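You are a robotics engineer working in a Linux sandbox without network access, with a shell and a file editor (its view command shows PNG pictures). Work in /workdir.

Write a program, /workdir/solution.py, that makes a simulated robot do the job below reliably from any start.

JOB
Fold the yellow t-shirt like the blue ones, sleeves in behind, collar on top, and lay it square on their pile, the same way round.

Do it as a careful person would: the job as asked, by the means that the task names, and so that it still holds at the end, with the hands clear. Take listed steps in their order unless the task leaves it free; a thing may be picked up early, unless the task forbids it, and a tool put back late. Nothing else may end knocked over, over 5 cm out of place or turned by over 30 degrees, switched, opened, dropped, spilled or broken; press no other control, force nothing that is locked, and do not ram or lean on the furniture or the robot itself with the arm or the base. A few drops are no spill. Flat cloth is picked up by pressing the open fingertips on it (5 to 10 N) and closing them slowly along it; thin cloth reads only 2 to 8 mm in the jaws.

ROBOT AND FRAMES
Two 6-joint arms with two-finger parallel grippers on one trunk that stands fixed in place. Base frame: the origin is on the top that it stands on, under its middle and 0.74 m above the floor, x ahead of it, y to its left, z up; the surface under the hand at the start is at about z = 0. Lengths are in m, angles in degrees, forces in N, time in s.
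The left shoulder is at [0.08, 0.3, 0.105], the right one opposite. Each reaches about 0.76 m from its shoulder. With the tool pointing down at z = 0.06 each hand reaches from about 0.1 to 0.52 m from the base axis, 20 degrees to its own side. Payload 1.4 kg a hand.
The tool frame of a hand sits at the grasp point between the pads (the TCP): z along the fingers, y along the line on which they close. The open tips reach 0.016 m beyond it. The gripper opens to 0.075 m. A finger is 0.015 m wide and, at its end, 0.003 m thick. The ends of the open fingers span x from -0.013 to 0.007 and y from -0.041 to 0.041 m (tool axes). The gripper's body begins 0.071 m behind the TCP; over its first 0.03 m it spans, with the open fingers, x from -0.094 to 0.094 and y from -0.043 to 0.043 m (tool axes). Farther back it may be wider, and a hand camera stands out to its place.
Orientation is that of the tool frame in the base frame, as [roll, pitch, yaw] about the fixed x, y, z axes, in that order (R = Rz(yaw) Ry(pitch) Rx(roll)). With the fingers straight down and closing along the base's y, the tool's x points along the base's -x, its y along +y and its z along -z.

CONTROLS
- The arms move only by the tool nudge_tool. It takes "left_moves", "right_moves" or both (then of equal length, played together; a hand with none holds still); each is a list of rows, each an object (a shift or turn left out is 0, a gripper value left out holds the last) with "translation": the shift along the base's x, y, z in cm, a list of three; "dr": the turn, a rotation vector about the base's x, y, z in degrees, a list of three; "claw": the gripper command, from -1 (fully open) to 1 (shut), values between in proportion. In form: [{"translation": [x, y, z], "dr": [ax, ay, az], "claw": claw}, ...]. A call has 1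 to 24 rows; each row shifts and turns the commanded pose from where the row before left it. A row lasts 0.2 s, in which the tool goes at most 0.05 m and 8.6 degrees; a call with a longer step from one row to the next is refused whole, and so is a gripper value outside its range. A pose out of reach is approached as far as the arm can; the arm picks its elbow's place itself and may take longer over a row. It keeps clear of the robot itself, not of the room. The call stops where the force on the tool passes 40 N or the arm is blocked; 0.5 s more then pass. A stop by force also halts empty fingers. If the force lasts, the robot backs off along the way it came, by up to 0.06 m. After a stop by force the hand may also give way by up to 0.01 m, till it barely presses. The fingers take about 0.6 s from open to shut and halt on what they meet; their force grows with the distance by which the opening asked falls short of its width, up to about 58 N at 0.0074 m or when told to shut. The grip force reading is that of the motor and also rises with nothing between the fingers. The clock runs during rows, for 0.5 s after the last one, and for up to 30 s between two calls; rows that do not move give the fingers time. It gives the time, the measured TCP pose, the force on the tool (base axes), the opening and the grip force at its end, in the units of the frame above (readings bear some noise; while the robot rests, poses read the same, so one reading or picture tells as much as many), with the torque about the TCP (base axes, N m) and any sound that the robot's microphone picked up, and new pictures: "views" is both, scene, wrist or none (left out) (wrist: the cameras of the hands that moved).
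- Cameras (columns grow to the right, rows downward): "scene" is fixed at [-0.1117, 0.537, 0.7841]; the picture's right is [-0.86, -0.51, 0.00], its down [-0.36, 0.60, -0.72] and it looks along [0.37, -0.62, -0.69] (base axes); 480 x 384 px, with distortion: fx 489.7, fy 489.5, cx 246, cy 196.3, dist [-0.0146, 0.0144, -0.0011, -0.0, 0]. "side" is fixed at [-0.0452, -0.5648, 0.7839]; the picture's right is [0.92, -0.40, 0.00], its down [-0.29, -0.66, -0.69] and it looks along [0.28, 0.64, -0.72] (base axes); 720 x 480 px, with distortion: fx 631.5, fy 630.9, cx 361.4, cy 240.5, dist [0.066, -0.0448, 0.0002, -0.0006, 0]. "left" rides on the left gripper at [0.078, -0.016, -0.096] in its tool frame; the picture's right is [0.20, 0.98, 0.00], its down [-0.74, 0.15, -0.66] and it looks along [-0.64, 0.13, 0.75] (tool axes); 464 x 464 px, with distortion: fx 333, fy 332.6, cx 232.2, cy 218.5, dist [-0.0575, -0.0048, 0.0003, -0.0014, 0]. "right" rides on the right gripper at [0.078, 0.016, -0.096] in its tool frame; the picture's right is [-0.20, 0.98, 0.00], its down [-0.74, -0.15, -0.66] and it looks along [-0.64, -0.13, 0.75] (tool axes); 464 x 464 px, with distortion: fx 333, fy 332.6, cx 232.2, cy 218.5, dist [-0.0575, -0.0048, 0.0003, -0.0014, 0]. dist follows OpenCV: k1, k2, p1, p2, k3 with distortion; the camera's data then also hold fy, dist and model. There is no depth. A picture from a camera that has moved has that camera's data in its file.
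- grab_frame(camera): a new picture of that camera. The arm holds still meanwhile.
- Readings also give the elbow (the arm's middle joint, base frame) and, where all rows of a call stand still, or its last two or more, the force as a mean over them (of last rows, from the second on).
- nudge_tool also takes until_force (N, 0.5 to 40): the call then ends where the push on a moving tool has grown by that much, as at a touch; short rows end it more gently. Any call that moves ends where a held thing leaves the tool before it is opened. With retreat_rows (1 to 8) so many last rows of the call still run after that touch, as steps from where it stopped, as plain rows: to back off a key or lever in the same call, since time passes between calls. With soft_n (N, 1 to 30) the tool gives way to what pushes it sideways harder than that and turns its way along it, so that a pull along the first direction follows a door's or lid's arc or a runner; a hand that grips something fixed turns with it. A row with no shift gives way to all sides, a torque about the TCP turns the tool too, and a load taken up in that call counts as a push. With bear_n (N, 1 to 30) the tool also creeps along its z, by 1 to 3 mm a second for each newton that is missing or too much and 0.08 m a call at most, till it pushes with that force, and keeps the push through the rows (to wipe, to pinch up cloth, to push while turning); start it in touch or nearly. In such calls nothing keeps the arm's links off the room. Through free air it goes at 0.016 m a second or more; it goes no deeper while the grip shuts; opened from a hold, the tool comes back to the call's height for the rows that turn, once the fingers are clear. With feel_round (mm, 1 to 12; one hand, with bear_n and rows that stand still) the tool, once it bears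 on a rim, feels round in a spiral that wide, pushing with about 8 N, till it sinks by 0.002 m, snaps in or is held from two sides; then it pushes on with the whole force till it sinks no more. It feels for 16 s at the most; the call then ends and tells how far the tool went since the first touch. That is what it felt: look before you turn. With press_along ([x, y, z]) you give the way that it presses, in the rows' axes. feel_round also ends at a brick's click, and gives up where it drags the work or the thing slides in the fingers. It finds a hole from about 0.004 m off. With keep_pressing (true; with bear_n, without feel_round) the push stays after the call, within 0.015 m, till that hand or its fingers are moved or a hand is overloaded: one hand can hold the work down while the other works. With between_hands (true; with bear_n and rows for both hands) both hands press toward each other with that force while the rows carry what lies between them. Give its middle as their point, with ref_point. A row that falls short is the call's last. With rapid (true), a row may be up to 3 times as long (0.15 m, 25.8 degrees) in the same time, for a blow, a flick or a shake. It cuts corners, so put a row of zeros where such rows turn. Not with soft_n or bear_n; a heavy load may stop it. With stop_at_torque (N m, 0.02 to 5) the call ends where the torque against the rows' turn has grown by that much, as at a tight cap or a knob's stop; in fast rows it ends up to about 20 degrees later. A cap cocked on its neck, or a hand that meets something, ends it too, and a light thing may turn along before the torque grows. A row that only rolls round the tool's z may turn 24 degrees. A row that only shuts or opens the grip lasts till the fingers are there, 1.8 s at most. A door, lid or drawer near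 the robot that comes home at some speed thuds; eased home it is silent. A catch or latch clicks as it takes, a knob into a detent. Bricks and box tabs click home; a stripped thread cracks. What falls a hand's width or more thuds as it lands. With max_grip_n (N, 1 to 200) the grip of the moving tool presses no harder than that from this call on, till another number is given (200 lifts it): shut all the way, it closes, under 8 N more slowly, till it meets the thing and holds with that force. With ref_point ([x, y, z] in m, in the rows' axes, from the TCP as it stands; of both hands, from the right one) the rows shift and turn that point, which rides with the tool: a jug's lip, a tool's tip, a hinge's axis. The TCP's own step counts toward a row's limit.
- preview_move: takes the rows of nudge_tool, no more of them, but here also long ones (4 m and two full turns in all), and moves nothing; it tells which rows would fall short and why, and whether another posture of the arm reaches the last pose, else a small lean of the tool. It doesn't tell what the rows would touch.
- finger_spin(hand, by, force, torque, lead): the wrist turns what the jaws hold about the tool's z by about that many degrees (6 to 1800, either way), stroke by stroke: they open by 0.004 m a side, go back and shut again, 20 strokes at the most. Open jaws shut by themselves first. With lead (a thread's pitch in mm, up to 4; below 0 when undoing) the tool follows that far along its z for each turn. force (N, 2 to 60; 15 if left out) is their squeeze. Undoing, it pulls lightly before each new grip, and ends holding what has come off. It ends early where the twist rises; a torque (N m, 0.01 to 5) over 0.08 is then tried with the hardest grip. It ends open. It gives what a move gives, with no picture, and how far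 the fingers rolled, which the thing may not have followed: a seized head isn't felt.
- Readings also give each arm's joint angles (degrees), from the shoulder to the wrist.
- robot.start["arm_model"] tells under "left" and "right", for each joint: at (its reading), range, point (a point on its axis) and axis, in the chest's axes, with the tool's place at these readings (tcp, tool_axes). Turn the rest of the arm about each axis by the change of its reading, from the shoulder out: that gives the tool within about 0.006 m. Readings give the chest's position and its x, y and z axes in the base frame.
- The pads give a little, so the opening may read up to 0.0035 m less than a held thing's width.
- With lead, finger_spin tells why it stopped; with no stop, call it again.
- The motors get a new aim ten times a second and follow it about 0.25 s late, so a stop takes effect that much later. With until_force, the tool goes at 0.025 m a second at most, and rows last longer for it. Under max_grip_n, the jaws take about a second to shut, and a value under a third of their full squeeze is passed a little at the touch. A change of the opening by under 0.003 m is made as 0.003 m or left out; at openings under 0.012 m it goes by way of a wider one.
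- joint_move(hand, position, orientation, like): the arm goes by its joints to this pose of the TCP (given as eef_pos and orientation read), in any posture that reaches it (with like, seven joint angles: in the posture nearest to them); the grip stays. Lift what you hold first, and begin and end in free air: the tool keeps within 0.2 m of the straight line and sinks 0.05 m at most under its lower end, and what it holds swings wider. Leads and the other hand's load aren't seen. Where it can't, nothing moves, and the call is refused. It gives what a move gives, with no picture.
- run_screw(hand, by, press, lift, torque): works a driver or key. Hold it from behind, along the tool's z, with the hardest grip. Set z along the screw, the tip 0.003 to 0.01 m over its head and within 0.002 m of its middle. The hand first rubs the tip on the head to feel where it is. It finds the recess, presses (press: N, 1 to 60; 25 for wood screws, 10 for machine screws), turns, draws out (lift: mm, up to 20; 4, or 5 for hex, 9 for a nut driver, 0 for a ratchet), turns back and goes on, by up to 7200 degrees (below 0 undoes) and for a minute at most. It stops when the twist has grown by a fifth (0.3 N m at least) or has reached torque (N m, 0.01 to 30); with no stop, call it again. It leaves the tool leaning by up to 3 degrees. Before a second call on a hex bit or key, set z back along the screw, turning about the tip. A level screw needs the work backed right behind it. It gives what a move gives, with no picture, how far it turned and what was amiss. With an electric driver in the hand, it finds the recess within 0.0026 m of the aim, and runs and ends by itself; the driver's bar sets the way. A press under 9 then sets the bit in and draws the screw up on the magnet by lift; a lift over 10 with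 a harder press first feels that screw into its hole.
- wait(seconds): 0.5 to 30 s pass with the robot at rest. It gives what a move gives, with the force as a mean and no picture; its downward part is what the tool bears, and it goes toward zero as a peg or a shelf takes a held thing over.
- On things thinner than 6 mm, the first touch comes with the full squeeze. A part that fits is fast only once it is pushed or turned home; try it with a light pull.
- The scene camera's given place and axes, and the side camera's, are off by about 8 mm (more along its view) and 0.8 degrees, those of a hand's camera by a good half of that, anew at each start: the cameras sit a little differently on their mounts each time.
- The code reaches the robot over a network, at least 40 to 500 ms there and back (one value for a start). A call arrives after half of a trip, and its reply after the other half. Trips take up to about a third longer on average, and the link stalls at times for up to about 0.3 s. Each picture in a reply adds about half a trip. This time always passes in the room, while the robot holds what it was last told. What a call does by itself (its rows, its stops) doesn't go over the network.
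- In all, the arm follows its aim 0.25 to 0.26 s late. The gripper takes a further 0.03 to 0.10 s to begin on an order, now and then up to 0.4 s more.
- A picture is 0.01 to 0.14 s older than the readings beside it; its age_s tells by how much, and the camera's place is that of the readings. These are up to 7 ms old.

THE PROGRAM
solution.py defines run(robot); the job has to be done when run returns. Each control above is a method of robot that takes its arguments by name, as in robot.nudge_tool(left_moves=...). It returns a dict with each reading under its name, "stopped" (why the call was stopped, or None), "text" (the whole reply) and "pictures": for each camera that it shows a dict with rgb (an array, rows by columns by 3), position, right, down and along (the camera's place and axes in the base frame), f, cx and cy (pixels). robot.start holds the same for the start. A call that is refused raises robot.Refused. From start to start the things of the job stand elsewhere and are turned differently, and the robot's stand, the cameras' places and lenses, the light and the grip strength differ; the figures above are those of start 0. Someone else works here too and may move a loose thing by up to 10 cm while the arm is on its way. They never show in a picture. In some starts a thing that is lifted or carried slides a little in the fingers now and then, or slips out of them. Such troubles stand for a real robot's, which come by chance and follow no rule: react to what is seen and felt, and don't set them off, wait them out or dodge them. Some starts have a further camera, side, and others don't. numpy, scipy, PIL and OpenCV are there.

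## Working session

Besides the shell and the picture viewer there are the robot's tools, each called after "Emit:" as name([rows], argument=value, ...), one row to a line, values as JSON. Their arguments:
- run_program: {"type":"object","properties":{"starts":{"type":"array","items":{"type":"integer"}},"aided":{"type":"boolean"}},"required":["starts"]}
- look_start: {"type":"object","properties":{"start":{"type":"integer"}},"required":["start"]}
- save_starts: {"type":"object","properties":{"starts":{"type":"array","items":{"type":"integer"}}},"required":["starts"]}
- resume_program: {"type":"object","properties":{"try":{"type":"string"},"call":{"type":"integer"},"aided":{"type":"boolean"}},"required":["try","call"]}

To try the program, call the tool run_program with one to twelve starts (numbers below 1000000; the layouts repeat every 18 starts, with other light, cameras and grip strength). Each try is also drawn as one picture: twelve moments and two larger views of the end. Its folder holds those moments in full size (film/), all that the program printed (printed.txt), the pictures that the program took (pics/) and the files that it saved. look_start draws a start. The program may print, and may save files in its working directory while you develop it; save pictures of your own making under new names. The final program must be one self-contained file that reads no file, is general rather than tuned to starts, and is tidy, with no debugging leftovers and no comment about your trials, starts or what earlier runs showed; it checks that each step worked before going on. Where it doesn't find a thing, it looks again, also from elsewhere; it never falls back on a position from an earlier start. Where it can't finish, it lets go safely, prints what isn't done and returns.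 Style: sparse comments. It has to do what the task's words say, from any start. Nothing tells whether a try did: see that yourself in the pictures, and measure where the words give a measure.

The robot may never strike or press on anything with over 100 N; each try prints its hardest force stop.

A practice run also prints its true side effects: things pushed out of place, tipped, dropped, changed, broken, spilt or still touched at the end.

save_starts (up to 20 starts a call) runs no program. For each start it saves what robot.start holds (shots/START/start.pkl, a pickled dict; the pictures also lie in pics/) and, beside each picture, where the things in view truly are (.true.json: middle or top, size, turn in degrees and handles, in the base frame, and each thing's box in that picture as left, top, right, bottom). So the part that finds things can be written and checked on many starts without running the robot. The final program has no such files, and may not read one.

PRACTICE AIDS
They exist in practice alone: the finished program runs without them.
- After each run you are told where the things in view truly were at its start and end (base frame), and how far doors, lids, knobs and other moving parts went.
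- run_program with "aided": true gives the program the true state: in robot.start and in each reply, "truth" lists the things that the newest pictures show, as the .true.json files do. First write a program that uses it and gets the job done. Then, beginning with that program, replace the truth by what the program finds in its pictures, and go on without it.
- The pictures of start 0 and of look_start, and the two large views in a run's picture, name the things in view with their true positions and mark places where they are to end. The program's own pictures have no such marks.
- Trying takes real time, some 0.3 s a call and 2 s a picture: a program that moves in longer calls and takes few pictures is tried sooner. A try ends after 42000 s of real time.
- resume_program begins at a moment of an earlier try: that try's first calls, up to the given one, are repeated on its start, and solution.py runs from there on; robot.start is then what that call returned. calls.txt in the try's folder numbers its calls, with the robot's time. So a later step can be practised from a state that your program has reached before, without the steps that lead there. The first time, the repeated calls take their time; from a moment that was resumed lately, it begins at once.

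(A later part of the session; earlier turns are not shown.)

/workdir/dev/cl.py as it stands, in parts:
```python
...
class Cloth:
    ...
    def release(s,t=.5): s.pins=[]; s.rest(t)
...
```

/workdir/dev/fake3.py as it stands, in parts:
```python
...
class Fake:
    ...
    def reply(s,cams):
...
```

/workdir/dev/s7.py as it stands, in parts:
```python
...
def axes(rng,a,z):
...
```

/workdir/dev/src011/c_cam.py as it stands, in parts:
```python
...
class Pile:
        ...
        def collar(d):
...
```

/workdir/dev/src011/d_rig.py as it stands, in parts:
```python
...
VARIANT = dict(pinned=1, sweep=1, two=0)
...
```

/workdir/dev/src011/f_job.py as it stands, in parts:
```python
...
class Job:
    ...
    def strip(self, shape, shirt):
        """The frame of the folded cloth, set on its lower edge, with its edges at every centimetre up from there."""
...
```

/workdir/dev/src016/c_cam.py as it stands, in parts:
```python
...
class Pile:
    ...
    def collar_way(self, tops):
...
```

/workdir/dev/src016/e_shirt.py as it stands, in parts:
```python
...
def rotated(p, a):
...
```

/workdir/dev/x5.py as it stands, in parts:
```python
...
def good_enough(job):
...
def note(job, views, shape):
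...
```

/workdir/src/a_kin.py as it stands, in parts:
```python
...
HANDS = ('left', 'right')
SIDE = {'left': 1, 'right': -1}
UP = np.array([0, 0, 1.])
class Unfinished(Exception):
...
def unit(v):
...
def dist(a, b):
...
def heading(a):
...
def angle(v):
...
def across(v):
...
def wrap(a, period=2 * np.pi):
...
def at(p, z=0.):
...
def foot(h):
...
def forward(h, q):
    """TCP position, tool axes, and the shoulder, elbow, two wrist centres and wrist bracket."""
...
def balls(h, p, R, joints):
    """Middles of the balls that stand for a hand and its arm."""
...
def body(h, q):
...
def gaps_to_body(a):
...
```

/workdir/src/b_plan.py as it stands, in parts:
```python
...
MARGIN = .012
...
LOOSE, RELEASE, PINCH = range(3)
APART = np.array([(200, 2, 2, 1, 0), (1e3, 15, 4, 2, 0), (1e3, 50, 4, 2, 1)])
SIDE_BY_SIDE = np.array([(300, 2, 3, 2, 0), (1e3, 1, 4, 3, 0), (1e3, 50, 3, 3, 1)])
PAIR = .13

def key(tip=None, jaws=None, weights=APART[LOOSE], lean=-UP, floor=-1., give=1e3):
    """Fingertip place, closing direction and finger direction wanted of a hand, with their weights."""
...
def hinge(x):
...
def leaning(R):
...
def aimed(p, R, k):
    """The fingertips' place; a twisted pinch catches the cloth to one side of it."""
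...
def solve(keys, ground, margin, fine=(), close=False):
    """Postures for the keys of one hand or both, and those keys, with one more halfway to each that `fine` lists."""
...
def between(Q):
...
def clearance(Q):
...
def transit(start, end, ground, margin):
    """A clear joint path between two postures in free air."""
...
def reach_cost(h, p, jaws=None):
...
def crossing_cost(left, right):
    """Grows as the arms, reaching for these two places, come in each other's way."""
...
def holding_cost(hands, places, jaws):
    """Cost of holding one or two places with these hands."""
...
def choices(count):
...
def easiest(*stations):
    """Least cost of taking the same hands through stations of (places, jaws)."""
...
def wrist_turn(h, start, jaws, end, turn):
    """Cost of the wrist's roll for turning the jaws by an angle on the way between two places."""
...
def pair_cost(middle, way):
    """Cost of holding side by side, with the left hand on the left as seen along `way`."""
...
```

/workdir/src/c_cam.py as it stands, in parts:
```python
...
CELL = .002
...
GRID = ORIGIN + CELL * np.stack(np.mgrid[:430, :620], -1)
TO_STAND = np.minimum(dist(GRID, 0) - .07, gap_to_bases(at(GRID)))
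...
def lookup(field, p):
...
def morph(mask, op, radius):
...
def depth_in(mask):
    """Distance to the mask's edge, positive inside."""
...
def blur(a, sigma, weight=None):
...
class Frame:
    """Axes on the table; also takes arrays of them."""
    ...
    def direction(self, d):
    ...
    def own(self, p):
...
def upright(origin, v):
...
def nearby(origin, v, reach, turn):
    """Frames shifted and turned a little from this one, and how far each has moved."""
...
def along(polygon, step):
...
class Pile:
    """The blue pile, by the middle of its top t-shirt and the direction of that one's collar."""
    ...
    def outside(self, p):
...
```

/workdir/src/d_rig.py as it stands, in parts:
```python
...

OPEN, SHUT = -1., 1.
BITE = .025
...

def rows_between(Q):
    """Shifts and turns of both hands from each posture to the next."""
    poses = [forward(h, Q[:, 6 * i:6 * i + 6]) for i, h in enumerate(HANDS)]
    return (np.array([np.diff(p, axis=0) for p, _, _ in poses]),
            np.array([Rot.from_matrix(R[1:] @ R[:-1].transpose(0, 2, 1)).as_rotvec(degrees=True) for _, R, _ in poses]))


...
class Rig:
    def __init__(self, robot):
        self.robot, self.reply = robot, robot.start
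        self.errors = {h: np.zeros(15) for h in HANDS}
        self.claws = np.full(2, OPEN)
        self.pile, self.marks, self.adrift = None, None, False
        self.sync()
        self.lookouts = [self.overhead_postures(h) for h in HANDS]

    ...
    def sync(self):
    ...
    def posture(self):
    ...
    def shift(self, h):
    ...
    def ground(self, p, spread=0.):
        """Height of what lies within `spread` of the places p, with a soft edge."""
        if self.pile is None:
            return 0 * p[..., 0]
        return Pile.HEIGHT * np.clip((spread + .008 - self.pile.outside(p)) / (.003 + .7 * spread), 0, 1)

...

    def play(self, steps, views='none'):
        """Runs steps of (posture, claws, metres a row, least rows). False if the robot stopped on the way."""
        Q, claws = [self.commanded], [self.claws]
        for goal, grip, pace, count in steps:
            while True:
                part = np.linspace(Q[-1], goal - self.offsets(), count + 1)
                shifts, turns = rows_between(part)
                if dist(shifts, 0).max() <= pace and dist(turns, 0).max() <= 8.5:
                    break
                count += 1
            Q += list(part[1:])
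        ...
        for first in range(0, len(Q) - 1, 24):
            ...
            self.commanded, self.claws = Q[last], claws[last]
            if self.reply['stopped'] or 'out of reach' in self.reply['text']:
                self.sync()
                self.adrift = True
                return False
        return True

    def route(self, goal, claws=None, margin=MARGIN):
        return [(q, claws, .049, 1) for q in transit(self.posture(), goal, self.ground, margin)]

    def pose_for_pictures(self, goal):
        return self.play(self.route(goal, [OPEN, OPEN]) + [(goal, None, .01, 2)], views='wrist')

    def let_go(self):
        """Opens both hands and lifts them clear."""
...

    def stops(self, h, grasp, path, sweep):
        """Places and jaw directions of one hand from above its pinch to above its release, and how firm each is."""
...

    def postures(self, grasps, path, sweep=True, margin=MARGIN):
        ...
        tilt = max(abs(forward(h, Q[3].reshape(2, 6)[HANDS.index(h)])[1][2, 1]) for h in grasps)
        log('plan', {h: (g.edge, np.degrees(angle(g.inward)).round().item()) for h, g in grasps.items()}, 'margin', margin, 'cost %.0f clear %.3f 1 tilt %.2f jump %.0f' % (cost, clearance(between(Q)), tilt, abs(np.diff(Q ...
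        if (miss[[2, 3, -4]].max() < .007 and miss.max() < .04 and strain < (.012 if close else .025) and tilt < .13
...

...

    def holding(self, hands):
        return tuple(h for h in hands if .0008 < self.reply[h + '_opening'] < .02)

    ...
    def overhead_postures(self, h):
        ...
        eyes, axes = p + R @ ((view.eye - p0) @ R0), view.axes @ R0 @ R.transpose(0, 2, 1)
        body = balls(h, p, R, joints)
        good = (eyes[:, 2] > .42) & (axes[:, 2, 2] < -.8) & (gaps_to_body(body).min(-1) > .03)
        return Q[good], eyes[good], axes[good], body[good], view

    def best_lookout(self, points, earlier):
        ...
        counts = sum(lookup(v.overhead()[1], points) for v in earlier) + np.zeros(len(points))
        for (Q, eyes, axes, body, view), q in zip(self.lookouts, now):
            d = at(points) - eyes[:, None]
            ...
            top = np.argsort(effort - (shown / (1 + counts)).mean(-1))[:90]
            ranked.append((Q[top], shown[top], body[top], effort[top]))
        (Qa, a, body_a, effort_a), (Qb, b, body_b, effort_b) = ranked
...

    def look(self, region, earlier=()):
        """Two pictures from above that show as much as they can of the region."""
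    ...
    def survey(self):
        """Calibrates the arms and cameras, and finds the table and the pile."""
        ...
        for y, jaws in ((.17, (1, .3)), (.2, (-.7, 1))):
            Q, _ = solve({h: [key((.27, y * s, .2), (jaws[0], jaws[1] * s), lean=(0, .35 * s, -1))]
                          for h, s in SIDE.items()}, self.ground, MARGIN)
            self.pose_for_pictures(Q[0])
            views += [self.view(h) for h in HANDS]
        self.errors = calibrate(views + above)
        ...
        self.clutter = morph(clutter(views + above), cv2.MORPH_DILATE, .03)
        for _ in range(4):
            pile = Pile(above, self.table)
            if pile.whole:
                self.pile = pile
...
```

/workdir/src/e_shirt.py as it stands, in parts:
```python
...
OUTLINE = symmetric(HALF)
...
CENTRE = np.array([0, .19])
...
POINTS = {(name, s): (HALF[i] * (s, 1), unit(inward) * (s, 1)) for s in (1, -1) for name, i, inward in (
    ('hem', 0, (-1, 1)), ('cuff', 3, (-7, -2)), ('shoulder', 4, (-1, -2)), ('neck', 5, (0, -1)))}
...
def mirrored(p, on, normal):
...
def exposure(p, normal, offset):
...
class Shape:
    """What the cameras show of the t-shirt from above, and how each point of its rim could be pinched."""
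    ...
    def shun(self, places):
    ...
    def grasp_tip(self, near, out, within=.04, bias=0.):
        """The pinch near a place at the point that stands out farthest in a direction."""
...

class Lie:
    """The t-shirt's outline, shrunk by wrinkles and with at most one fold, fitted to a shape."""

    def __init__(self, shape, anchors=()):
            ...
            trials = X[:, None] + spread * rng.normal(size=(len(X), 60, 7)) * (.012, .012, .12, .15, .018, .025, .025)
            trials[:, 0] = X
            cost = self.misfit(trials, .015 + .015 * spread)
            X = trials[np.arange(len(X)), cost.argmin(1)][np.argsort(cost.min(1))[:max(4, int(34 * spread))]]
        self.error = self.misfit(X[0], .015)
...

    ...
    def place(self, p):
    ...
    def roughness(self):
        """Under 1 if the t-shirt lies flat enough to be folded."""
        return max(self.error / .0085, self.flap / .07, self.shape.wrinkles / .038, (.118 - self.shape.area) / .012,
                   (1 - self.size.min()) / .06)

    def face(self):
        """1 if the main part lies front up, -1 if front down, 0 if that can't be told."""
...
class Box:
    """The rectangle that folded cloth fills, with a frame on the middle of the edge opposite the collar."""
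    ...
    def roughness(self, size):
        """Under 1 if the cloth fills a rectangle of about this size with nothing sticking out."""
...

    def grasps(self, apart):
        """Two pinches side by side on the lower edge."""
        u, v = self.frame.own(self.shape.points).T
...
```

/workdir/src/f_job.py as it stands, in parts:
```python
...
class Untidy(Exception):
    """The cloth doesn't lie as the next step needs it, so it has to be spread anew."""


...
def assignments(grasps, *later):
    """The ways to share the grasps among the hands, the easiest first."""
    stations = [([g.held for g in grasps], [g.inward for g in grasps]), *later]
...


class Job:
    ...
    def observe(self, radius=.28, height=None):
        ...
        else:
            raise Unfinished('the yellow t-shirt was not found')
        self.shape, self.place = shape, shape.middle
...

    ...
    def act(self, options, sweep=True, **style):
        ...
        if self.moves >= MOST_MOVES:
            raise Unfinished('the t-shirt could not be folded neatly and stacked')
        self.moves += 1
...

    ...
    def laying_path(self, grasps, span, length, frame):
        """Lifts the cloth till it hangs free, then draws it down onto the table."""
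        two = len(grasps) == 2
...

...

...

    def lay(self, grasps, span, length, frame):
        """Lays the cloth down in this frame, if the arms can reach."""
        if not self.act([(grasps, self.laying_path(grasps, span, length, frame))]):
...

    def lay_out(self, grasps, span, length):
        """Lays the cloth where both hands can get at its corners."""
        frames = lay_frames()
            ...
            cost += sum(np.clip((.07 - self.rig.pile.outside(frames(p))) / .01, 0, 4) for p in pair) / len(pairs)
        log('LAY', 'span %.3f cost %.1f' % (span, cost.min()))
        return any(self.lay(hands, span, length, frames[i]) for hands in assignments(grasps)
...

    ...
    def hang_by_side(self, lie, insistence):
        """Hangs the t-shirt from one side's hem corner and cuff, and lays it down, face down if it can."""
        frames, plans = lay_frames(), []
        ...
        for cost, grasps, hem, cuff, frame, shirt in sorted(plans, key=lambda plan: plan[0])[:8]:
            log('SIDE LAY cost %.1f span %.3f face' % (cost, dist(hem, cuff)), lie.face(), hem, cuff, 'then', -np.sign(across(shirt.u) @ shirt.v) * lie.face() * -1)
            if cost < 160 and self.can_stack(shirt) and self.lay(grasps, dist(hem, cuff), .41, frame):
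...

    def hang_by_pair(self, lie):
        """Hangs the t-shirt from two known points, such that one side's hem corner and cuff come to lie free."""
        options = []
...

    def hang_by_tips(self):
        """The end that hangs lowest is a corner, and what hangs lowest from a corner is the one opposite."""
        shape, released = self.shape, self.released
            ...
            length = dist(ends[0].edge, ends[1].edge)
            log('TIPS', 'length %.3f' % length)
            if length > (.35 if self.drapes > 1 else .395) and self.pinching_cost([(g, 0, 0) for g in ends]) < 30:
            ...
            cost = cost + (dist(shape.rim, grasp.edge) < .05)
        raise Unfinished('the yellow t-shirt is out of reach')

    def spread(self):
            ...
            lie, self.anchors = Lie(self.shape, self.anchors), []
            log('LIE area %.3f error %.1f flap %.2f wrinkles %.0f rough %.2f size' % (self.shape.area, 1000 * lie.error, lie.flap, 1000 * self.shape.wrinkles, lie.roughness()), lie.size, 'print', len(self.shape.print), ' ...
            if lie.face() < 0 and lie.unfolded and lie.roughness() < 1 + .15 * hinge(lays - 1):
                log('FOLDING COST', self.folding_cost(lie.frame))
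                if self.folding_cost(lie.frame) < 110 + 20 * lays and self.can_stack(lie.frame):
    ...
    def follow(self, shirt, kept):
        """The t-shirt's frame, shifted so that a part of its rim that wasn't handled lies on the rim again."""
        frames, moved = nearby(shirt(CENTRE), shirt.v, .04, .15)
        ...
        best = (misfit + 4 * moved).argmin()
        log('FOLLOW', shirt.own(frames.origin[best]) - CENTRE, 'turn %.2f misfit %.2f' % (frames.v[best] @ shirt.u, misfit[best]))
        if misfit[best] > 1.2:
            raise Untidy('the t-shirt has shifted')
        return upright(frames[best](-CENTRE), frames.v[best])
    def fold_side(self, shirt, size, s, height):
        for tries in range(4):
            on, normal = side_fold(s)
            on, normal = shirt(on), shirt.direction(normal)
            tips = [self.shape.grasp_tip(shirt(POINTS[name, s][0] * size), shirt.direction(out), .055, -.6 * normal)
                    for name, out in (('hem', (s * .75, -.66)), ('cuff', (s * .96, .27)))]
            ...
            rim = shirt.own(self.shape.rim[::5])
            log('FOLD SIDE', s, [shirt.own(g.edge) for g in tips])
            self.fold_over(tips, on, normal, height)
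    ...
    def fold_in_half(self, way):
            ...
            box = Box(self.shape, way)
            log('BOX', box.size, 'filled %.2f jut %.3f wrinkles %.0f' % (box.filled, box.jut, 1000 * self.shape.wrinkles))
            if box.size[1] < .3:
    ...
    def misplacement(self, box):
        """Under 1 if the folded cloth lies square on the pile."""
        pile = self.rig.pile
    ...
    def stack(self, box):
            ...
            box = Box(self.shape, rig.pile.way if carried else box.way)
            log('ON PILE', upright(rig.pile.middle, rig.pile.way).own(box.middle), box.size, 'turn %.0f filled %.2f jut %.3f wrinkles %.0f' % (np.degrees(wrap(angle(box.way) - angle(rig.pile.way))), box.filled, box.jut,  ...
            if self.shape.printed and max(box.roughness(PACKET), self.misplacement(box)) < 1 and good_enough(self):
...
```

View /workdir/v/a.png

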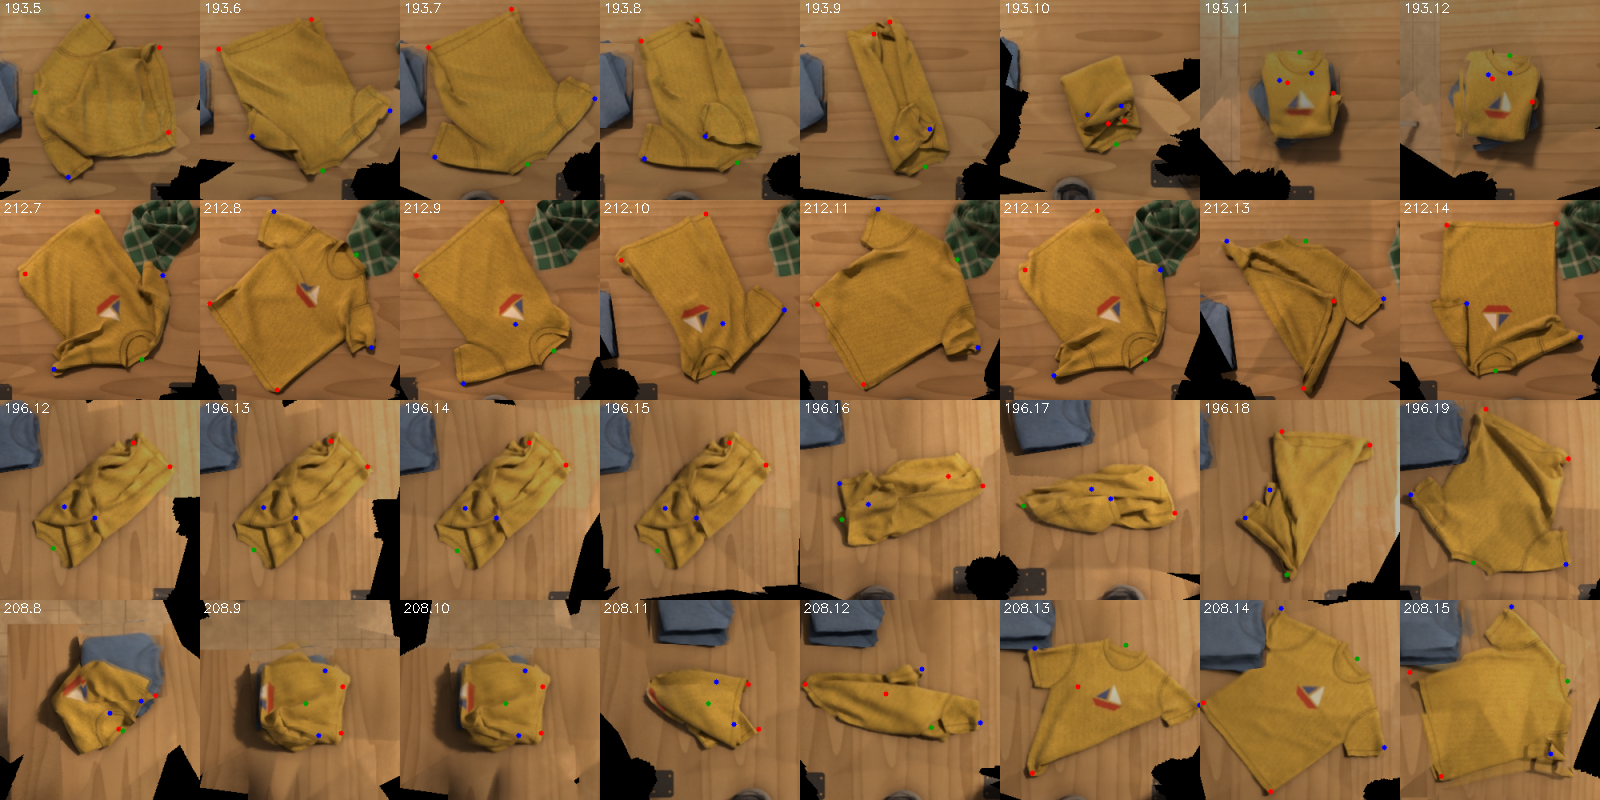

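```bash
cd /workdir; python3 - <<'E'
import re
s=open('src/d_rig.py').read()
def sub(a,b,new):
    global s
    i=s.index(a); j=s.index(b,i); s=s[:i]+new+s[j:]
sub('OPEN, SHUT =','def rows_between','''OPEN, READY, SHUT = -1., -.2, 1.
BITE = .025
# Ways of letting go: the fingers' lean, their opening, and how far they then move out and up.
SWEEP, SHORT_SWEEP, WITHDRAW = (0, READY, .04, .002), (0, .1, .035, .004), (.55, .25, .035, .02)


class Grasp:
    """A pinch at the cloth's edge, with one finger outside it and one on it. Given a level, it presses no deeper."""

    def __init__(self, edge, inward, level=None, creep=.005):
        self.edge, self.inward, self.level = edge, inward, level
        self.opened, self.pinched, self.held = (edge + t * inward for t in (.009, .009 + creep, BITE))


''')
s=s.replace("self.pile, self.marks, self.adrift = None, None, False","self.pile, self.marks, self.adrift, self.margin = None, None, False, MARGIN")
sub("        return Pile.HEIGHT * np.clip((spread + .008","    def play(",'''        return Pile.HEIGHT * np.clip((spread - self.pile.outside(p)) / (.003 + .6 * spread) + .5, 0, 1)

    def skim(self, p):
        """The place p, raised where open fingers would brush the pile."""
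        return at(p, max(p[2], (Pile.HEIGHT + .018) * np.clip((.06 - self.pile.outside(p)) / .012, 0, 1)))

    def hazard(self, edge, inward):
        """From 0 to 1 as the fingers of a pinch come near the pile's side or near other things."""
        room = np.array([self.pile.outside(edge + t * inward) for t in (-.014, .01, .031)])
        astride = np.minimum(hinge(.036 - room.min(0)), hinge(room.max(0) + .028)) / .012
        return np.maximum(astride.clip(0, 1), lookup(self.clutter, edge))

''')
sub("    def route(","    def pose_for_pictures",'''    def route(self, goal, claws=None):
        return [(q, claws, .049, 1) for q in transit(self.posture(), goal, self.ground, self.margin)]

''')
s=s.replace("""            if self.reply['stopped'] or 'out of reach' in self.reply['text']:
                self.sync()
""","""            short = 'out of reach' in self.reply['text']
            if short or self.reply['stopped']:
                self.margin = min(self.margin + .003 * short, .021)
                self.sync()
""")
sub("    def stops(","    def holding(",'''    def stops(self, h, grasp, path, release):
        """Place, jaw direction, kind of key and lean of one hand, from above its pinch to above its release."""
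        z = press = grasp.level
        if z is None:
            z = self.ground(grasp.held)
            press = z - np.clip(.05 * dist(grasp.edge, foot(h)[:2]), .01, .02)
        a, b, (lean, _, out, up) = grasp.opened, grasp.pinched, release
        *way, (last, inward) = [(self.skim(p), jaws) for p, jaws in path]
        away = self.skim(last - at(out * inward, -up))
        pinch = [(at(a, z + .09), LOOSE), (at(a, z + .028), PINCH), (at(a, press + .004), PINCH), (at(b, press), PINCH),
                 (at(b, z + .022), LOOSE)]
        parting = [(last, RELEASE), (last - at(.004 * inward), RELEASE), (away, LOOSE), (away + .09 * UP, LOOSE)]
        stops = ([(p, grasp.inward, kind) for p, kind in pinch] + [(*stop, LOOSE) for stop in way]
                 + [(p, inward, kind) for p, kind in parting])
        return [(*stop, at(lean * inward) * (i > len(stops) - 6)) for i, stop in enumerate(stops)]

    def plan(self, grasps, path, release):
        """Postures for pinching the cloth, taking it along the path and letting go. None if the arms can't."""
        if any(g.level is None and self.hazard(g.edge, g.inward) >= 1 for g in grasps.values()):
            return None
        stops = {h: self.stops(h, g, [stop[h] for stop in path], release) for h, g in grasps.items()}
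        places = np.array([[stop[0] - self.shift(h) for stop in stops[h]] for h in stops])
        close = len(grasps) == 2 and dist(*places[:, 3]) < .18
        towards, weights = close * unit(places[::-1] - places), SIDE_BY_SIDE if close else APART
        places[:, 5:] -= .004 * towards[:, 5:]
        keys = {h: [key(p, jaws, weights[kind], lean + .3 * d - UP)
                    for (_, jaws, kind, lean), p, d in zip(stops[h], places[i], towards[i])] for i, h in enumerate(stops)}
        Q, keys, cost = solve(keys, self.ground, self.margin, np.arange(5, 4 + len(path)), close)
        keys = np.array([keys[h] for h in grasps])
        p, R = map(np.array, zip(*(forward(h, q)[:2] for h, q in zip(HANDS, np.split(Q, 2, 1)) if h in grasps)))
        got, wanted = aimed(p, R, keys), keys[..., :3]
        miss, strain = dist(got, wanted).max(0), abs(dist(got[0], got[-1]) - dist(wanted[0], wanted[-1]))[5:-2]
        faults = (miss[[2, 3, -4]].max() / .007, miss.max() / .04, strain.max() / (.012 if close else .025),
                  abs(R[:, 3, 2, 1]).max() / .13, leaning(R[:, 3]).max() / .63, abs(np.diff(Q, axis=0)).max() / 45,
                  1 - 100 * clearance(between(Q)))
        log('plan', {h: (g.edge, np.degrees(angle(g.inward)).round().item()) for h, g in grasps.items()}, 'cost %.0f' % cost, 'faults', np.round(faults, 2), 'at', miss.argmax(), 'OK' if max(faults) < 1 else 'NO')
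        return Q if max(faults) < 1 else None

    def handle(self, hands, Q, release, pace, turn_back):
        """Carries out a plan. Gives the hands that kept their hold to the end, or None if a pinch caught nothing."""
        ready, shut, opened = ([c if h in hands else OPEN for h in HANDS] for c in (READY, SHUT, release[1]))
        pinched = (self.play(self.route(Q[0], ready) + [(Q[1], None, .04, 1)])
                   and self.play([(Q[2], None, .015, 1), (Q[3], shut, .01, 5), (Q[3] + .05 * (Q[4] - Q[3]), None, .01, 2),
                                  (Q[4], None, .02, 1)]))
        if not pinched or self.holding(hands) != hands:
            log('MISSED')
            self.let_go()
            return None
        way = [(q, None, pace, 1) for q in Q[5:-4]] + [(Q[-4], None, .02, 2)]
        parting = [(Q[-3], opened, .01, 3), (Q[-2], None, .014, 1), (Q[-1], None, .04, 1)]
        if self.play(way):
            if not self.play(parting):
                self.let_go()
            return hands
        log('LOST')
        kept = self.holding(hands)
        done = dist(tips(Q[5:-3]), tips(self.posture())).sum(-1).argmin()
        self.claws = np.where([h in kept for h in HANDS], SHUT, OPEN)
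        back = [(q, None, pace, 1) for q in Q[done + 4:3:-1]]
        if not self.play(back if turn_back else way[done + 1:] + parting) or turn_back:
            self.let_go()
        return kept if kept != hands else ()

''')
s=s.replace("""        body = balls(h, p, R, joints)
        good = (eyes[:, 2] > .42) & (axes[:, 2, 2] < -.8) & (gaps_to_body(body).min(-1) > .03)
        return Q[good], eyes[good], axes[good], body[good], view""","""        parts = balls(h, p, R, joints)
        good = (eyes[:, 2] > .42) & (axes[:, 2, 2] < -.8) & (gaps_to_body(parts).min(-1) > .03)
        return Q[good], eyes[good], axes[good], parts[good], view""")
s=s.replace("for (Q, eyes, axes, body, view), q in","for (Q, eyes, axes, parts, view), q in").replace("shown[top], body[top]","shown[top], parts[top]").replace("body_a","parts_a").replace("body_b","parts_b")
s=s.replace("""            Q, _ = solve({h: [key((.27, y * s, .2), (jaws[0], jaws[1] * s), lean=(0, .35 * s, -1))]
                          for h, s in SIDE.items()}, self.ground, MARGIN)
            self.pose_for_pictures(Q[0])
""","""            keys = {h: [key((.27, y * s, .2), (jaws[0], jaws[1] * s), lean=(0, .35 * s, -1))] for h, s in SIDE.items()}
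            self.pose_for_pictures(solve(keys, self.ground, MARGIN)[0][0])
""")
s=s.replace("""        for _ in range(4):
            pile = Pile(above, self.table)
            if pile.whole:""","""        for tries in range(4):
            pile = Pile(above, self.table)
            log('PILE score %.2f shown %.2f' % (pile.score, pile.shown), pile.middle, pile.way)
            if pile.score > .38 - .05 * tries and pile.shown > .95:""")
open('src/d_rig.py','w').write(s)

s=open('src/e_shirt.py').read()
s=s.replace("""            trials[:, 0] = X
""","""            trials[:, 0] = X
            trials[..., 3:5] *= np.where(trials[..., 4:5] < 0, -1, 1)
""")
s=s.replace("""        return max(self.error / .0085, self.flap / .07, self.shape.wrinkles / .038, (.118 - self.shape.area) / .012,
                   (1 - self.size.min()) / .06)""","""        corners = np.array([POINTS[name, s][0] for name in ('hem', 'cuff') for s in (1, -1)])
        return max(self.error / .0085, self.flap / .07, self.shape.wrinkles / .038, (.118 - self.shape.area) / .012,
                   (1 - self.size.min()) / .06, -lookup(self.shape.depth, self.place(corners)).min() / .037)""")
s=s[:s.index('''
    def grasps(self, apart):''')]
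s=s.replace('''

class Lie:''','''
    def grasp_pair(self, frame, apart, deeper=0., **style):
        """Two pinches side by side on the edge on which the frame stands, the left one first."""
        u, v = frame.own(self.points).T
        return [Grasp(frame((x, v[abs(u - x) < .008].min(initial=.03) + self.deeper + deeper)), frame.v, **style)
                for x in np.array([-.5, .5]) * (apart - .5 * self.deeper)]


class Lie:''')
open('src/e_shirt.py','w').write(s)
E
sed -i 's/^PAIR = .13$/PAIR = .126/' src/b_plan.py
cat > src/f_room.py <<'E'


# Choosing where on the table to work.

FOLD, STRIP, COLLAR_HALF = .087, .37, .2
PACKET = np.array([.172, .189])


def lay_frames():
    """Every way to lay a held edge down: its middle, its direction from right to left, and the way the cloth trails."""
    x, y, a, s = (g.ravel() for g in np.meshgrid(np.arange(.06, .6, .02), np.arange(-.44, .45, .02),
                                                 np.radians(np.arange(-30, 211, 10)), (1, -1)))
    return Frame(np.c_[x, y], heading(a), s[:, None] * across(heading(a)))


def best_frames(frames, cost, within):
    """The cheapest frames, each clearly apart from those before it."""
    limit, cost = cost.min() + within, cost.copy()
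    for _ in range(5):
        i = cost.argmin()
        if cost[i] < limit:
            yield i
        cost[dist(frames.origin, frames.origin[i]) + .25 * dist(frames.v, frames.v[i]) < .08] = np.inf


def lattice(width, first, last):
    return list(product(np.linspace(-.5, .5, 5) * width, np.linspace(first, last, 7)))


def swing(start, end):
    """How far the line from the right hand to the left one turns without the arms crossing."""
    return wrap(angle(end) - np.pi / 2) - wrap(angle(start) - np.pi / 2)


def laying_turns(grasps, frame):
    """How far the hands swing round each other in a lay, and for each the jaws' last direction and their turn."""
    two = len(grasps) == 2
    turn = swing(grasps['left'].held - grasps['right'].held, frame.u) if two else 0
    jaws = {h: unit(frame.direction((-.7 * SIDE[h] * two, 1))) for h in grasps}
    return turn, jaws, {h: turn + wrap(angle(jaws[h]) - angle(g.inward) - turn, np.pi) for h, g in grasps.items()}


def laying_cost(frames, grasps, span, length):
    turn, jaws, twists = laying_turns(grasps, frames)
    ends = {h: frames((SIDE[h] * span / 2, 0)) for h in grasps}
    starts = {h: p + (length + .02) * frames.v for h, p in ends.items()}
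    cost = sum(holding_cost(tuple(grasps), [ends[h] - t * jaws[h] for h in grasps], jaws.values()) for t in (0, .04)) / 2
    for h, g in grasps.items():
        r = dist(starts[h], foot(h)[:2])
        cost += (hinge(r - .58) / .03) ** 2 + (hinge(.24 - r) / .03) ** 2 + (hinge(.07 - starts[h][:, 0]) / .03) ** 2
        cost += .3 * wrist_turn(h, g.held, g.inward, ends[h], twists[h])
    return cost + (crossing_cost(*starts.values()) + .3 * turn ** 2 if len(grasps) == 2 else 0)


class Halving:
    """Folding a strip in half from its hem or its collar, after drawing it some way along the table."""
    WAYS = list(product((True, False), (0, .05, .1, .15, .2)))

    def __init__(self, strip, length, from_hem, drag):
        self.from_hem, self.drag = from_hem, drag
        self.end = strip if from_hem else upright(strip((0, length)), -strip.v)
        self.line = length - COLLAR_HALF if from_hem else COLLAR_HALF
        self.packet = upright(self.end((0, self.line + .013 - drag)), self.end.v)


class Room:
    """How well each place suits the folding, given the table, what lies on it and the arms' reach."""

    def __init__(self, rig):
        self.pile = rig.pile
        self.unfit = blur(600 * hinge(.01 - depth_in(rig.table)) + 25 * rig.ground(GRID, .015) / Pile.HEIGHT
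                          + 40 * (TO_STAND < 0) + 150 * rig.clutter, 4)
        landing = {s: solve({h: [key(at(self.pile.frame((-s * SIDE[h] * PAIR / 2, v)), z), self.pile.way, SIDE_BY_SIDE[kind])
                                 for v, z, kind in ((.13, .25, LOOSE), (0, .14, LOOSE), (-.085, .06, RELEASE))]
                             for h in HANDS}, rig.ground, MARGIN, close=True)[2] for s in (1, -1)}
        self.landing = {s: min(.5 * (cost - min(landing.values())), 80) for s, cost in landing.items()}
        log('LANDING', landing)
        x, y, a = np.meshgrid(np.arange(.14, .58, .015), np.arange(-.39, .4, .015), np.arange(24) * np.pi / 12, indexing='ij')
        sites = upright(np.stack([x, y], -1) - CENTRE[1] * heading(a), heading(a))
        cost = self.folding_cost(sites)
        cost = ndimage.gaussian_filter(cost.clip(0, cost.min() + 120), (.8, .8, .45), mode=('nearest', 'nearest', 'wrap'))
        self.sites, self.costs = (part[cost < cost.min() + 70] for part in (sites, cost))

    def floor(self, frame, points):
        return np.mean([lookup(self.unfit, frame(p)) for p in points], 0)

    def crowding(self, p, room):
        return np.clip((room - self.pile.outside(p)) / .001, 0, 40)

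    def folding_cost(self, shirt):
        """How hard it is to fold a t-shirt that lies in this frame and to bring it to the pile."""
        cost = 2 * self.floor(shirt, lattice(.2, -.03, .4)) + self.floor(shirt, along(OUTLINE, .08))
        for s in (1, -1):
            ends = [POINTS[name, s][0] - (s * .012, 0) for name in ('hem', 'cuff')]
            places, folded = [shirt(p) for p in ends], [shirt((2 * s * FOLD - u, v)) for u, v in ends]
            cost = cost + easiest((places, [shirt.u] * 2), (folded, [shirt.u] * 2))
            cost = cost + sum(np.minimum(self.crowding(p, .06), 15 + hinge(self.pile.outside(p) + .035) / .001) for p in places)
        return cost + np.min([np.minimum(*self.halving_costs(Halving(shirt, STRIP, *way))) for way in Halving.WAYS], 0)

    def halving_costs(self, how):
        """Costs with the left hand on the left and on the right, as seen from the end that is held."""
        stations = [(.012, 1), (.02 - how.drag, .3), (2 * how.line - BITE - how.drag, .3)]
        cost = 20 * how.drag + 6 * (not how.from_hem) + 3 * self.floor(how.packet, lattice(.2, 0, .2))
        cost = cost + np.minimum(*self.carrying_costs(how.packet, how.from_hem))
        cost = cost + sum(self.crowding(how.end((u, v)), .045) for u in (-.07, .07)
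                          for v in (0, -how.drag, how.line - how.drag, 2 * how.line - how.drag))
        return [cost + sum(weight * pair_cost(how.end((0, v)), s * how.end.v) for v, weight in stations) for s in (1, -1)]

    def carrying_costs(self, packet, flip):
        costs = []
        for s in (1, -1):
            landing = -s if flip else s
            turn = angle(landing * self.pile.way) - angle(s * packet.v)
            costs.append(pair_cost(packet((0, .012)), s * packet.v) + self.landing[landing] + turn ** 2
                         + (hinge(abs(turn) - 2.4) / .13) ** 2)
        return costs
E
git mv 2>/dev/null; mv src/f_job.py dev/f_job_old.py
cat > src/g_job.py <<'E'


# The job: spread the t-shirt face down, fold in both sides, fold it in half and lay it on the pile.

MOST_MOVES = 44


class Untidy(Exception):
    """The cloth doesn't lie as the next step needs it, so it has to be spread anew."""


def assignments(grasps, *later):
    """The ways to share the grasps among the hands, the easiest first."""
    stations = [([g.held for g in grasps], [g.inward for g in grasps]), *later]
    costs = {hands: sum(holding_cost(hands, *s) for s in stations)
             + sum(dist(g.held, foot(h)[:2]) for h, g in zip(hands, grasps)) for hands in choices(len(grasps))}
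    return [{h: grasps[hands.index(h)] for h in HANDS if h in hands}
            for hands in sorted(costs, key=costs.get) if costs[hands] < min(costs.values()) + 20]


def expected_pair(frame, apart, deeper=0.):
    return [Grasp(frame((x, deeper)), frame.v) for x in (-apart / 2, apart / 2)]


class Job:
    def __init__(self, robot):
        self.rig = Rig(robot)
        self.room, self.shape, self.kept, self.place = None, None, None, np.array([.3, 0])
        self.anchors, self.released, self.shunned = [], [], []
        self.moves = self.misses = self.drapes = self.lays = 0

    def observe(self, radius=.28, height=None):
        rig = self.rig
        views = rig.look(dist(GRID, self.place) < radius)
        for _ in range(6):
            shape = Shape(rig, views, height)
            if shape.area < .01:
                region = rig.table
            elif len(views) == 2:
                region = shape.depth > -.04
            elif shape.hidden.sum() > 25 and len(views) < 8:
                region = morph(shape.hidden, cv2.MORPH_DILATE, .025)
            else:
                break
            views += rig.look(region, views)
        else:
            raise Unfinished('the yellow t-shirt was not found')
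        if self.follow_pile(views):
            shape = Shape(rig, views, height)
        self.shape, self.place = shape, shape.middle
        shape.deeper = .006 * min(self.misses, 2)
        shape.shun(self.shunned)
        note(self, views, shape)

    def follow_pile(self, views):
        """Measures the pile anew if enough of it shows, and looks again if it seems to have been moved."""
        rig = self.rig
        for again in (True, False):
            seen = Pile(views, rig.table, rig.pile)
            astray = (seen.mask & (abs(rig.pile.outside(GRID) - .085) < .05)).sum() * CELL ** 2 > .001
            log('PILE score %.2f' % seen.score, 'astray' * bool(astray), 'moved', rig.pile.frame.own(seen.middle), 'turn %.0f' % np.degrees(wrap(angle(seen.way) - angle(rig.pile.way))))
            if seen.score < .22 and not astray:
                return False
            if not again or seen.apart(rig.pile) < .02:
                break
            views = views + rig.look(np.minimum(seen.outside(GRID), rig.pile.outside(GRID)) < .04, views)
        rig.pile = seen
        if seen.apart(self.room.pile) > .02:
            self.room = Room(rig)
        return True

    def feasible(self, options, release):
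        """The hands, path and postures of the first option that the arms can reach."""
        for grasps, path in options:
            Q = self.rig.plan(grasps, path, release)
            if Q is not None:
                return grasps, path, Q
        return None

    def act(self, options, release=SWEEP, pace=.025, turn_back=False):
        """Carries out the first option that the arms can reach, if there is one."""
        plan = self.feasible(options, release)
        if plan is None:
            return False
        if self.moves >= MOST_MOVES:
            raise Unfinished('the t-shirt could not be folded neatly and stacked')
        grasps, path, Q = plan
        self.moves += 1
        self.kept = self.rig.handle(tuple(grasps), Q, release, pace, turn_back)
        if self.kept is None:
            self.misses += 1
            self.shunned += [g.edge for g in grasps.values()] * (self.misses > 1)
        else:
            self.misses, self.shunned = 0, []
            self.released = [path[-1][h][0][:2] for h in self.kept]
        return True

    def shuns(self, grasps):
        return sum(dist(g.edge, p) < .03 for g in grasps for p in self.shunned)

    # Spreading.

    def laying_path(self, grasps, span, length, frame):
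        """Lifts the cloth till it hangs free, then draws it down onto the table."""
        held = [g.held for g in grasps.values()]
        middle, half = np.mean(held, 0), (held[0] - held[-1]) / 2
        turn, jaws, twists = laying_turns(grasps, frame)
        start = frame((0, length + .02))
        top, low = length + .03 + .6 * self.rig.ground(start, .06), .05 + self.rig.ground(middle)
        stops = [(middle + (start - middle) * t ** 1.5, low + (top - low) * min(1, 1.25 * t), t)
                 for t in np.linspace(0, 1, 6)[1:]]
        stops += [(start + (frame((0, .045)) - start) * t, top + (.035 - top) * t, 1) for t in np.linspace(0, 1, 6)[1:]]
        path = []
        for m, z, t in stops:
            arm = heading(angle(half) + turn * t) * (dist(half, 0) * (1 - t) + span / 2 * t)
            path.append({h: (at(m + SIDE[h] * arm, z), rotated(g.inward, twists[h] * t)) for h, g in grasps.items()})
        return path + [{h: (at(frame((SIDE[h] * (span / 2 - .005 * (span > 0)), 0)), .01), jaws[h]) for h in grasps}]

    def lay(self, grasps, span, length, frame):
        """Lays the cloth down in this frame, if the arms can reach."""
        if not self.act([(grasps, self.laying_path(grasps, span, length, frame))], pace=.04):
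            return False
        if self.kept:
            self.place = frame((0, length / 2))
        if self.kept is not None:
            self.drapes = self.drapes + 1 if len(grasps) == len(self.kept) == 1 else 0
        return True

    def lay_out(self, grasps, span, length):
        """Lays the cloth where both hands can get at its corners."""
        frames = lay_frames()
        cost = self.room.floor(frames, lattice(max(.17, .85 * span), .01, length))
        cost += 1.5 * dist(frames((0, length / 2)), (.27, 0))
        pairs = [[(s * (span / 2 + .02), 0), (s * .115, .275)] for s in (1, -1)] if span else [[(0, 0), (0, length)]]
        for pair in pairs:
            cost += easiest(([frames(p) for p in pair], [None] * 2))
            cost += sum(self.room.crowding(frames(p), .08) for p in pair) / 4 / len(pairs)
        log('LAY', 'span %.3f cost %.1f' % (span, cost.min()))
        return any(self.lay(hands, span, length, frames[i]) for hands in assignments(grasps)
                   for i in best_frames(frames, cost + laying_cost(frames, hands, span, length), 25))

    def pinching_cost(self, found):
        grasps = [g for g, _, _ in found]
        return easiest(([g.held for g in grasps], [g.inward for g in grasps])) + 10 * self.shuns(grasps) + sum(
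            doubt + 30 * self.rig.hazard(g.edge, g.inward) ** 2
            + (2 + 3 * self.lays) * any(dist(g.edge, p) < .06 for p in self.released) for g, _, doubt in found)

    def hang_by_side(self, lie, insistence):
        """Hangs the t-shirt from one side's hem corner and cuff, and lays it down, face down if it can."""
        sites, plans = self.room.sites, []
        for s in (1, -1):
            found = [lie.grasp((name, s)) for name in ('hem', 'cuff')]
            if not all(found):
                continue
            (first, hem, _), (second, cuff, _) = found
            span, base = dist(hem, cuff) + .025, self.room.costs - self.room.costs.min() + self.pinching_cost(found)
            for (awkward, grasps), flip in product(zip((0, 12), assignments([first, second])), (1, -1)):
                shirts = Frame(sites.origin, flip * sites.u, sites.v)
                line = unit(cuff - hem) * (1 if grasps['left'] is second else -1)
                trail = across(line) * np.sign(across(line) @ (CENTRE - hem))
                frames = Frame(shirts((hem + cuff) / 2), shirts.direction(line), shirts.direction(trail))
                cost = base + awkward + laying_cost(frames, grasps, span, .41) + insistence * (flip * lie.face() > 0)
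                plans += [(cost[i], grasps, span, frames[i], [(p, shirts[i](p)) for p in (hem, cuff)], sites[i], flip)
                          for i in best_frames(frames, cost, 60)]
        for cost, grasps, span, frame, anchors, site, flip in sorted(plans, key=lambda plan: plan[0])[:12]:
            log('SIDE LAY cost %.1f span %.3f face' % (cost, span), lie.face(), 'then', flip * lie.face(), *[a[0] for a in anchors], 'site', site(CENTRE), np.degrees(angle(site.v)).round())
            if cost < 140 and self.lay(grasps, span, .41, frame):
                self.anchors = anchors * (self.kept == HANDS)
                return True
        return False

    def hang_by_pair(self, lie):
        """Hangs the t-shirt from two known points, such that one side's hem corner and cuff come to lie free."""
        options = []
        for found in combinations([g for g in map(lie.grasp, POINTS) if g], 2):
            (first, a, _), (second, b, _) = found
            normal = across(unit(b - a))
            free = max(min(exposure(POINTS[name, s][0], normal, (a - CENTRE) @ normal) for name in ('hem', 'cuff'))
                       for s in (1, -1))
            cost = self.pinching_cost(found) + 12 * all(
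                any(dist(g.edge, p) < .05 for p in self.released) for g in (first, second))
            if dist(a, b) > .22 and free > .012 and cost < 25:
                length = abs((OUTLINE - a) @ normal).max()
                options.append((cost - 100 * min(free, .05), [first, second], min(dist(a, b) + .015, .43), length))
        log('PAIR', len(options))
        return any(self.lay_out(*option[1:]) for option in sorted(options, key=lambda o: o[0])[:2])

    def hang_by_tips(self):
        """The end that hangs lowest is a corner, and what hangs lowest from a corner is the one opposite."""
        shape, released = self.shape, self.released
        cost = .3 * shape.bluntness + .004 * np.minimum(*(reach_cost(h, shape.rim) for h in HANDS))
        if len(released) == 1:
            ends = [shape.grasp(cost + s * dist(shape.rim, released[0])) for s in (1, -1)]
            length = dist(ends[0].edge, ends[1].edge)
            log('TIPS', 'length %.3f' % length)
            if length > (.35 if self.drapes > 1 else .395) and self.pinching_cost([(g, 0, 0) for g in ends]) < 30:
                if self.lay_out(ends, min(length - .003, .43), .27):
                    return True
            if self.drapes < 3:
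                cost = cost - dist(shape.rim, released[0])
            else:
                released, self.drapes = [g.edge for g in ends], 0
        if len(released) == 2:
            aside = abs((shape.rim - released[0]) @ across(unit(released[1] - released[0])))
            cost = cost - aside + sum(hinge(.12 - dist(shape.rim, p)) for p in released)
        cost = cost + 10 * (self.rig.hazard(shape.rim, shape.inward) >= 1)
        for _ in range(6):
            grasp = shape.grasp(cost)
            if cost.min() < 5 and self.lay_out([grasp], 0, .44):
                return True
            cost = cost + (dist(shape.rim, grasp.edge) < .05)
        return False

    def hang_by_middle(self):
        """Picks the cloth up with both fingers on it, which leaves what lies under it in place."""
        rig, points = self.rig, self.shape.points
        cost = .003 * np.minimum(*(reach_cost(h, points) for h in HANDS)) - lookup(self.shape.depth, points)
        p = points[(cost + hinge(.04 - abs(rig.pile.outside(points)))).argmin()]
        level = rig.ground(p) - .006 * (1 + min(self.misses, 2))
        log('MIDDLE')
        return any(self.lay_out([Grasp(p - .009 * d, d, level, 0)], 0, .4) for d in (across(unit(p)), unit(p)))

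    def spread(self):
        """Works on till the t-shirt lies flat and face down where it can be folded."""
        self.lays = 0
        while True:
            lie, self.anchors = Lie(self.shape, self.anchors), []
            log('LIE area %.3f error %.1f flap %.2f wrinkles %.0f rough %.2f size' % (self.shape.area, 1000 * lie.error, lie.flap, 1000 * self.shape.wrinkles, lie.roughness()), lie.size, 'at', lie.frame(CENTRE), np.degrees(angle(lie.frame.v)).round(), 'print', len(self.shape.print), 'face', lie.face())
            if lie.face() < 0 and lie.unfolded and lie.roughness() < 1.05 + .1 * hinge(self.lays - 1) and self.can_finish(lie):
                return lie
            known = lie.known and self.lays < 6
            if known and self.hang_by_side(lie, 80 if lie.roughness() < 1.3 else 20 + 15 * self.lays):
                self.lays += self.kept is not None
            elif known and self.hang_by_pair(lie):
                self.lays += self.lays > 0
            elif self.hang_by_tips() or self.hang_by_middle():
                self.lays = min(self.lays, 2)
            else:
                raise Unfinished('the yellow t-shirt is out of reach')
            self.observe()

    # Folding.

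    def folding_path(self, grasps, on, normal, height, arch, drag=0.):
        """Draws the grasped points some way out, then takes them over a line to their mirror images."""
        pulls = np.linspace(0, drag, 1 + round(drag / .05))[1:]
        path = [{h: (at(g.pinched + d * normal, .022), g.inward) for h, g in grasps.items()} for d in pulls]
        for t in np.linspace(0, 1, 7)[1:]:
            path.append({})
            for h, g in grasps.items():
                d, goal = (g.held - on) @ normal, mirrored(g.inward, 0, normal)
                jaws = rotated(g.inward, t * wrap(angle(goal) - angle(g.inward), np.pi)) if t < 1 else goal
                z = self.rig.ground(g.held) * (1 - t) + height + arch * d * np.sin(np.pi * t)
                path[-1][h] = at(g.held + (drag - 2 * t * d) * normal, z), jaws
        return path

    def side_tips(self, shirt, size, s, beyond):
        """Pinches at the hem corner and cuff of one side, as far as they lie beyond the line of its fold."""
        tips = [self.shape.grasp_tip(shirt(POINTS[name, s][0] * size), shirt.direction(out), .055, -.6 * s * shirt.u)
                for name, out in (('hem', (s * .75, -.66)), ('cuff', (s * .96, .27)))]
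        return [g for g in tips if s * shirt.own(g.edge)[0] > FOLD + beyond]

    def side_options(self, shirt, s, tips, height):
        on, normal = shirt((s * FOLD, 0)), s * shirt.u
        ends = [mirrored(g.held, on, normal) for g in tips], [mirrored(g.inward, 0, normal) for g in tips]
        return ((hands, self.folding_path(hands, on, normal, height, .9)) for hands in assignments(tips, ends))

    def halving_options(self, strip, length, pair):
        """Ways to fold the strip in half after which the pile can be reached, the easiest first."""
        ways = []
        for way in Halving.WAYS:
            how = Halving(strip, length, *way)
            grasps = pair(how.end, PAIR, .006 * (not how.from_hem))
            ways += [(cost + 10 * self.shuns(grasps), how, dict(zip(HANDS, grasps[::s])))
                     for s, cost in zip((1, -1), self.room.halving_costs(how))]
        for cost, how, grasps in sorted(ways, key=lambda way: way[0])[:6]:
            log('HALVING', 'hem' if how.from_hem else 'collar', how.drag, 'cost %.0f' % cost)
            carries = self.carrying_options(expected_pair(how.packet, PAIR), how.packet, PACKET[1], how.from_hem)
            if self.feasible(carries, VARIANT['carry']):
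                height = .03 if how.from_hem else .022
                yield grasps, self.folding_path(grasps, how.end((0, how.line)), -how.end.v, height, .7, how.drag)

    def can_finish(self, lie):
        """Whether the t-shirt could be folded where it lies and then be brought to the pile."""
        shirt = lie.frame
        log('FOLDING COST', self.room.folding_cost(shirt), self.room.costs.min())
        if self.room.folding_cost(shirt) > self.room.costs.min() + 60 + 15 * self.lays:
            return False
        for s in (1, -1):
            tips = self.side_tips(shirt, lie.size, s, .02)
            if len(tips) < 2 or not self.feasible(self.side_options(shirt, s, tips, .015), SWEEP):
                return False
        return bool(self.feasible(self.halving_options(shirt, STRIP, expected_pair), VARIANT['half']))

    def follow(self, shirt, kept):
        """The t-shirt's frame, shifted so that a part of its rim that wasn't handled lies on the rim again."""
        frames, moved = nearby(shirt(CENTRE), shirt.v, .04, .15)
        misfit = np.mean([np.log1p((lookup(self.shape.depth, frames(p - CENTRE)) / .006) ** 2) for p in kept], 0)
        best = (misfit + 4 * moved).argmin()
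        log('FOLLOW', shirt.own(frames.origin[best]) - CENTRE, 'turn %.2f misfit %.2f' % (frames.v[best] @ shirt.u, misfit[best]))
        if misfit[best] > 1.2:
            raise Untidy('the t-shirt has shifted')
        return upright(frames[best](-CENTRE), frames.v[best])

    def fold_side(self, shirt, size, s, height):
        for tries in range(5):
            tips = self.side_tips(shirt, size, s, .03 if tries else .02)
            if not tips:
                return shirt
            rim = shirt.own(self.shape.rim[::5])
            log('FOLD SIDE', s, [shirt.own(g.edge) for g in tips])
            if tries == 4 or not self.act(self.side_options(shirt, s, tips, height)):
                break
            self.observe(.26, .008)
            shirt = self.follow(shirt, rim[s * rim[:, 0] < .05])
        raise Untidy('a side is not folded in')

    def fold_in_half(self, way):
        for tries in range(6):
            box = Box(self.shape, way)
            log('BOX', box.size, 'filled %.2f jut %.3f wrinkles %.0f' % (box.filled, box.jut, 1000 * self.shape.wrinkles))
            if box.size[1] < .3:
                return Box(self.shape, (box.middle - middle) if tries and False else self.collar_way(box, way))
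            if tries == 5 or box.roughness((.162, box.size[1].clip(.36, .38))) > 1.6:
                break
            if not self.act(self.halving_options(box.frame, box.size[1], self.shape.grasp_pair), VARIANT['half'], turn_back=True):
                break
            log('HALF')
            if self.kept:
                self.place = (box.middle + 2 * np.mean(self.released, 0)) / 3
            self.observe(.24, .014)
        raise Untidy('the t-shirt is not folded in half')

    def fold(self, lie):
        shirt = lie.frame
        first = min((1, -1), key=lambda s: min((dist(shirt((s * .15, .15)), p) for p in self.released), default=0))
        shirt = self.fold_side(shirt, lie.size, first, .011)
        shirt = self.fold_side(shirt, lie.size, -first, .018)
        return self.fold_in_half(shirt.v)

    # Stacking.

    def carrying_path(self, grasps, packet, length, flip, slide):
        """Peels the folded edge up till the cloth hangs free and draws it down onto the pile, or only slides it there."""
        pile, top, hang = self.rig.pile, Pile.HEIGHT, length - BITE
        target = upright(pile.frame((0, .003 * (not slide) - length / 2)), pile.way)
        held = np.array([g.pinched for g in grasps.values()])
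        ends = np.array([target(packet.own(p) * (-1 if flip else 1, 1)) for p in held])
        turn, middle, end = swing(held[0] - held[1], ends[0] - ends[1]), held.mean(0), ends.mean(0)
        if slide:
            stops = [(middle + (end - middle) * t, top + .025, t) for t in (.5, 1)]
        else:
            lifted, start = middle + .8 * hang * packet.v, end + (hang + .06) * pile.way
            low, high = self.rig.ground(middle, .03) + .02, top + hang + .035
            stops = [(middle + (lifted - middle) * t ** 1.3, low + (high - low) * t, 0) for t in (.25, .5, .75, 1)]
            stops += [(lifted + (start - lifted) * t, high, t) for t in (.2, .4, .6, .8, .96, 1, 1)]
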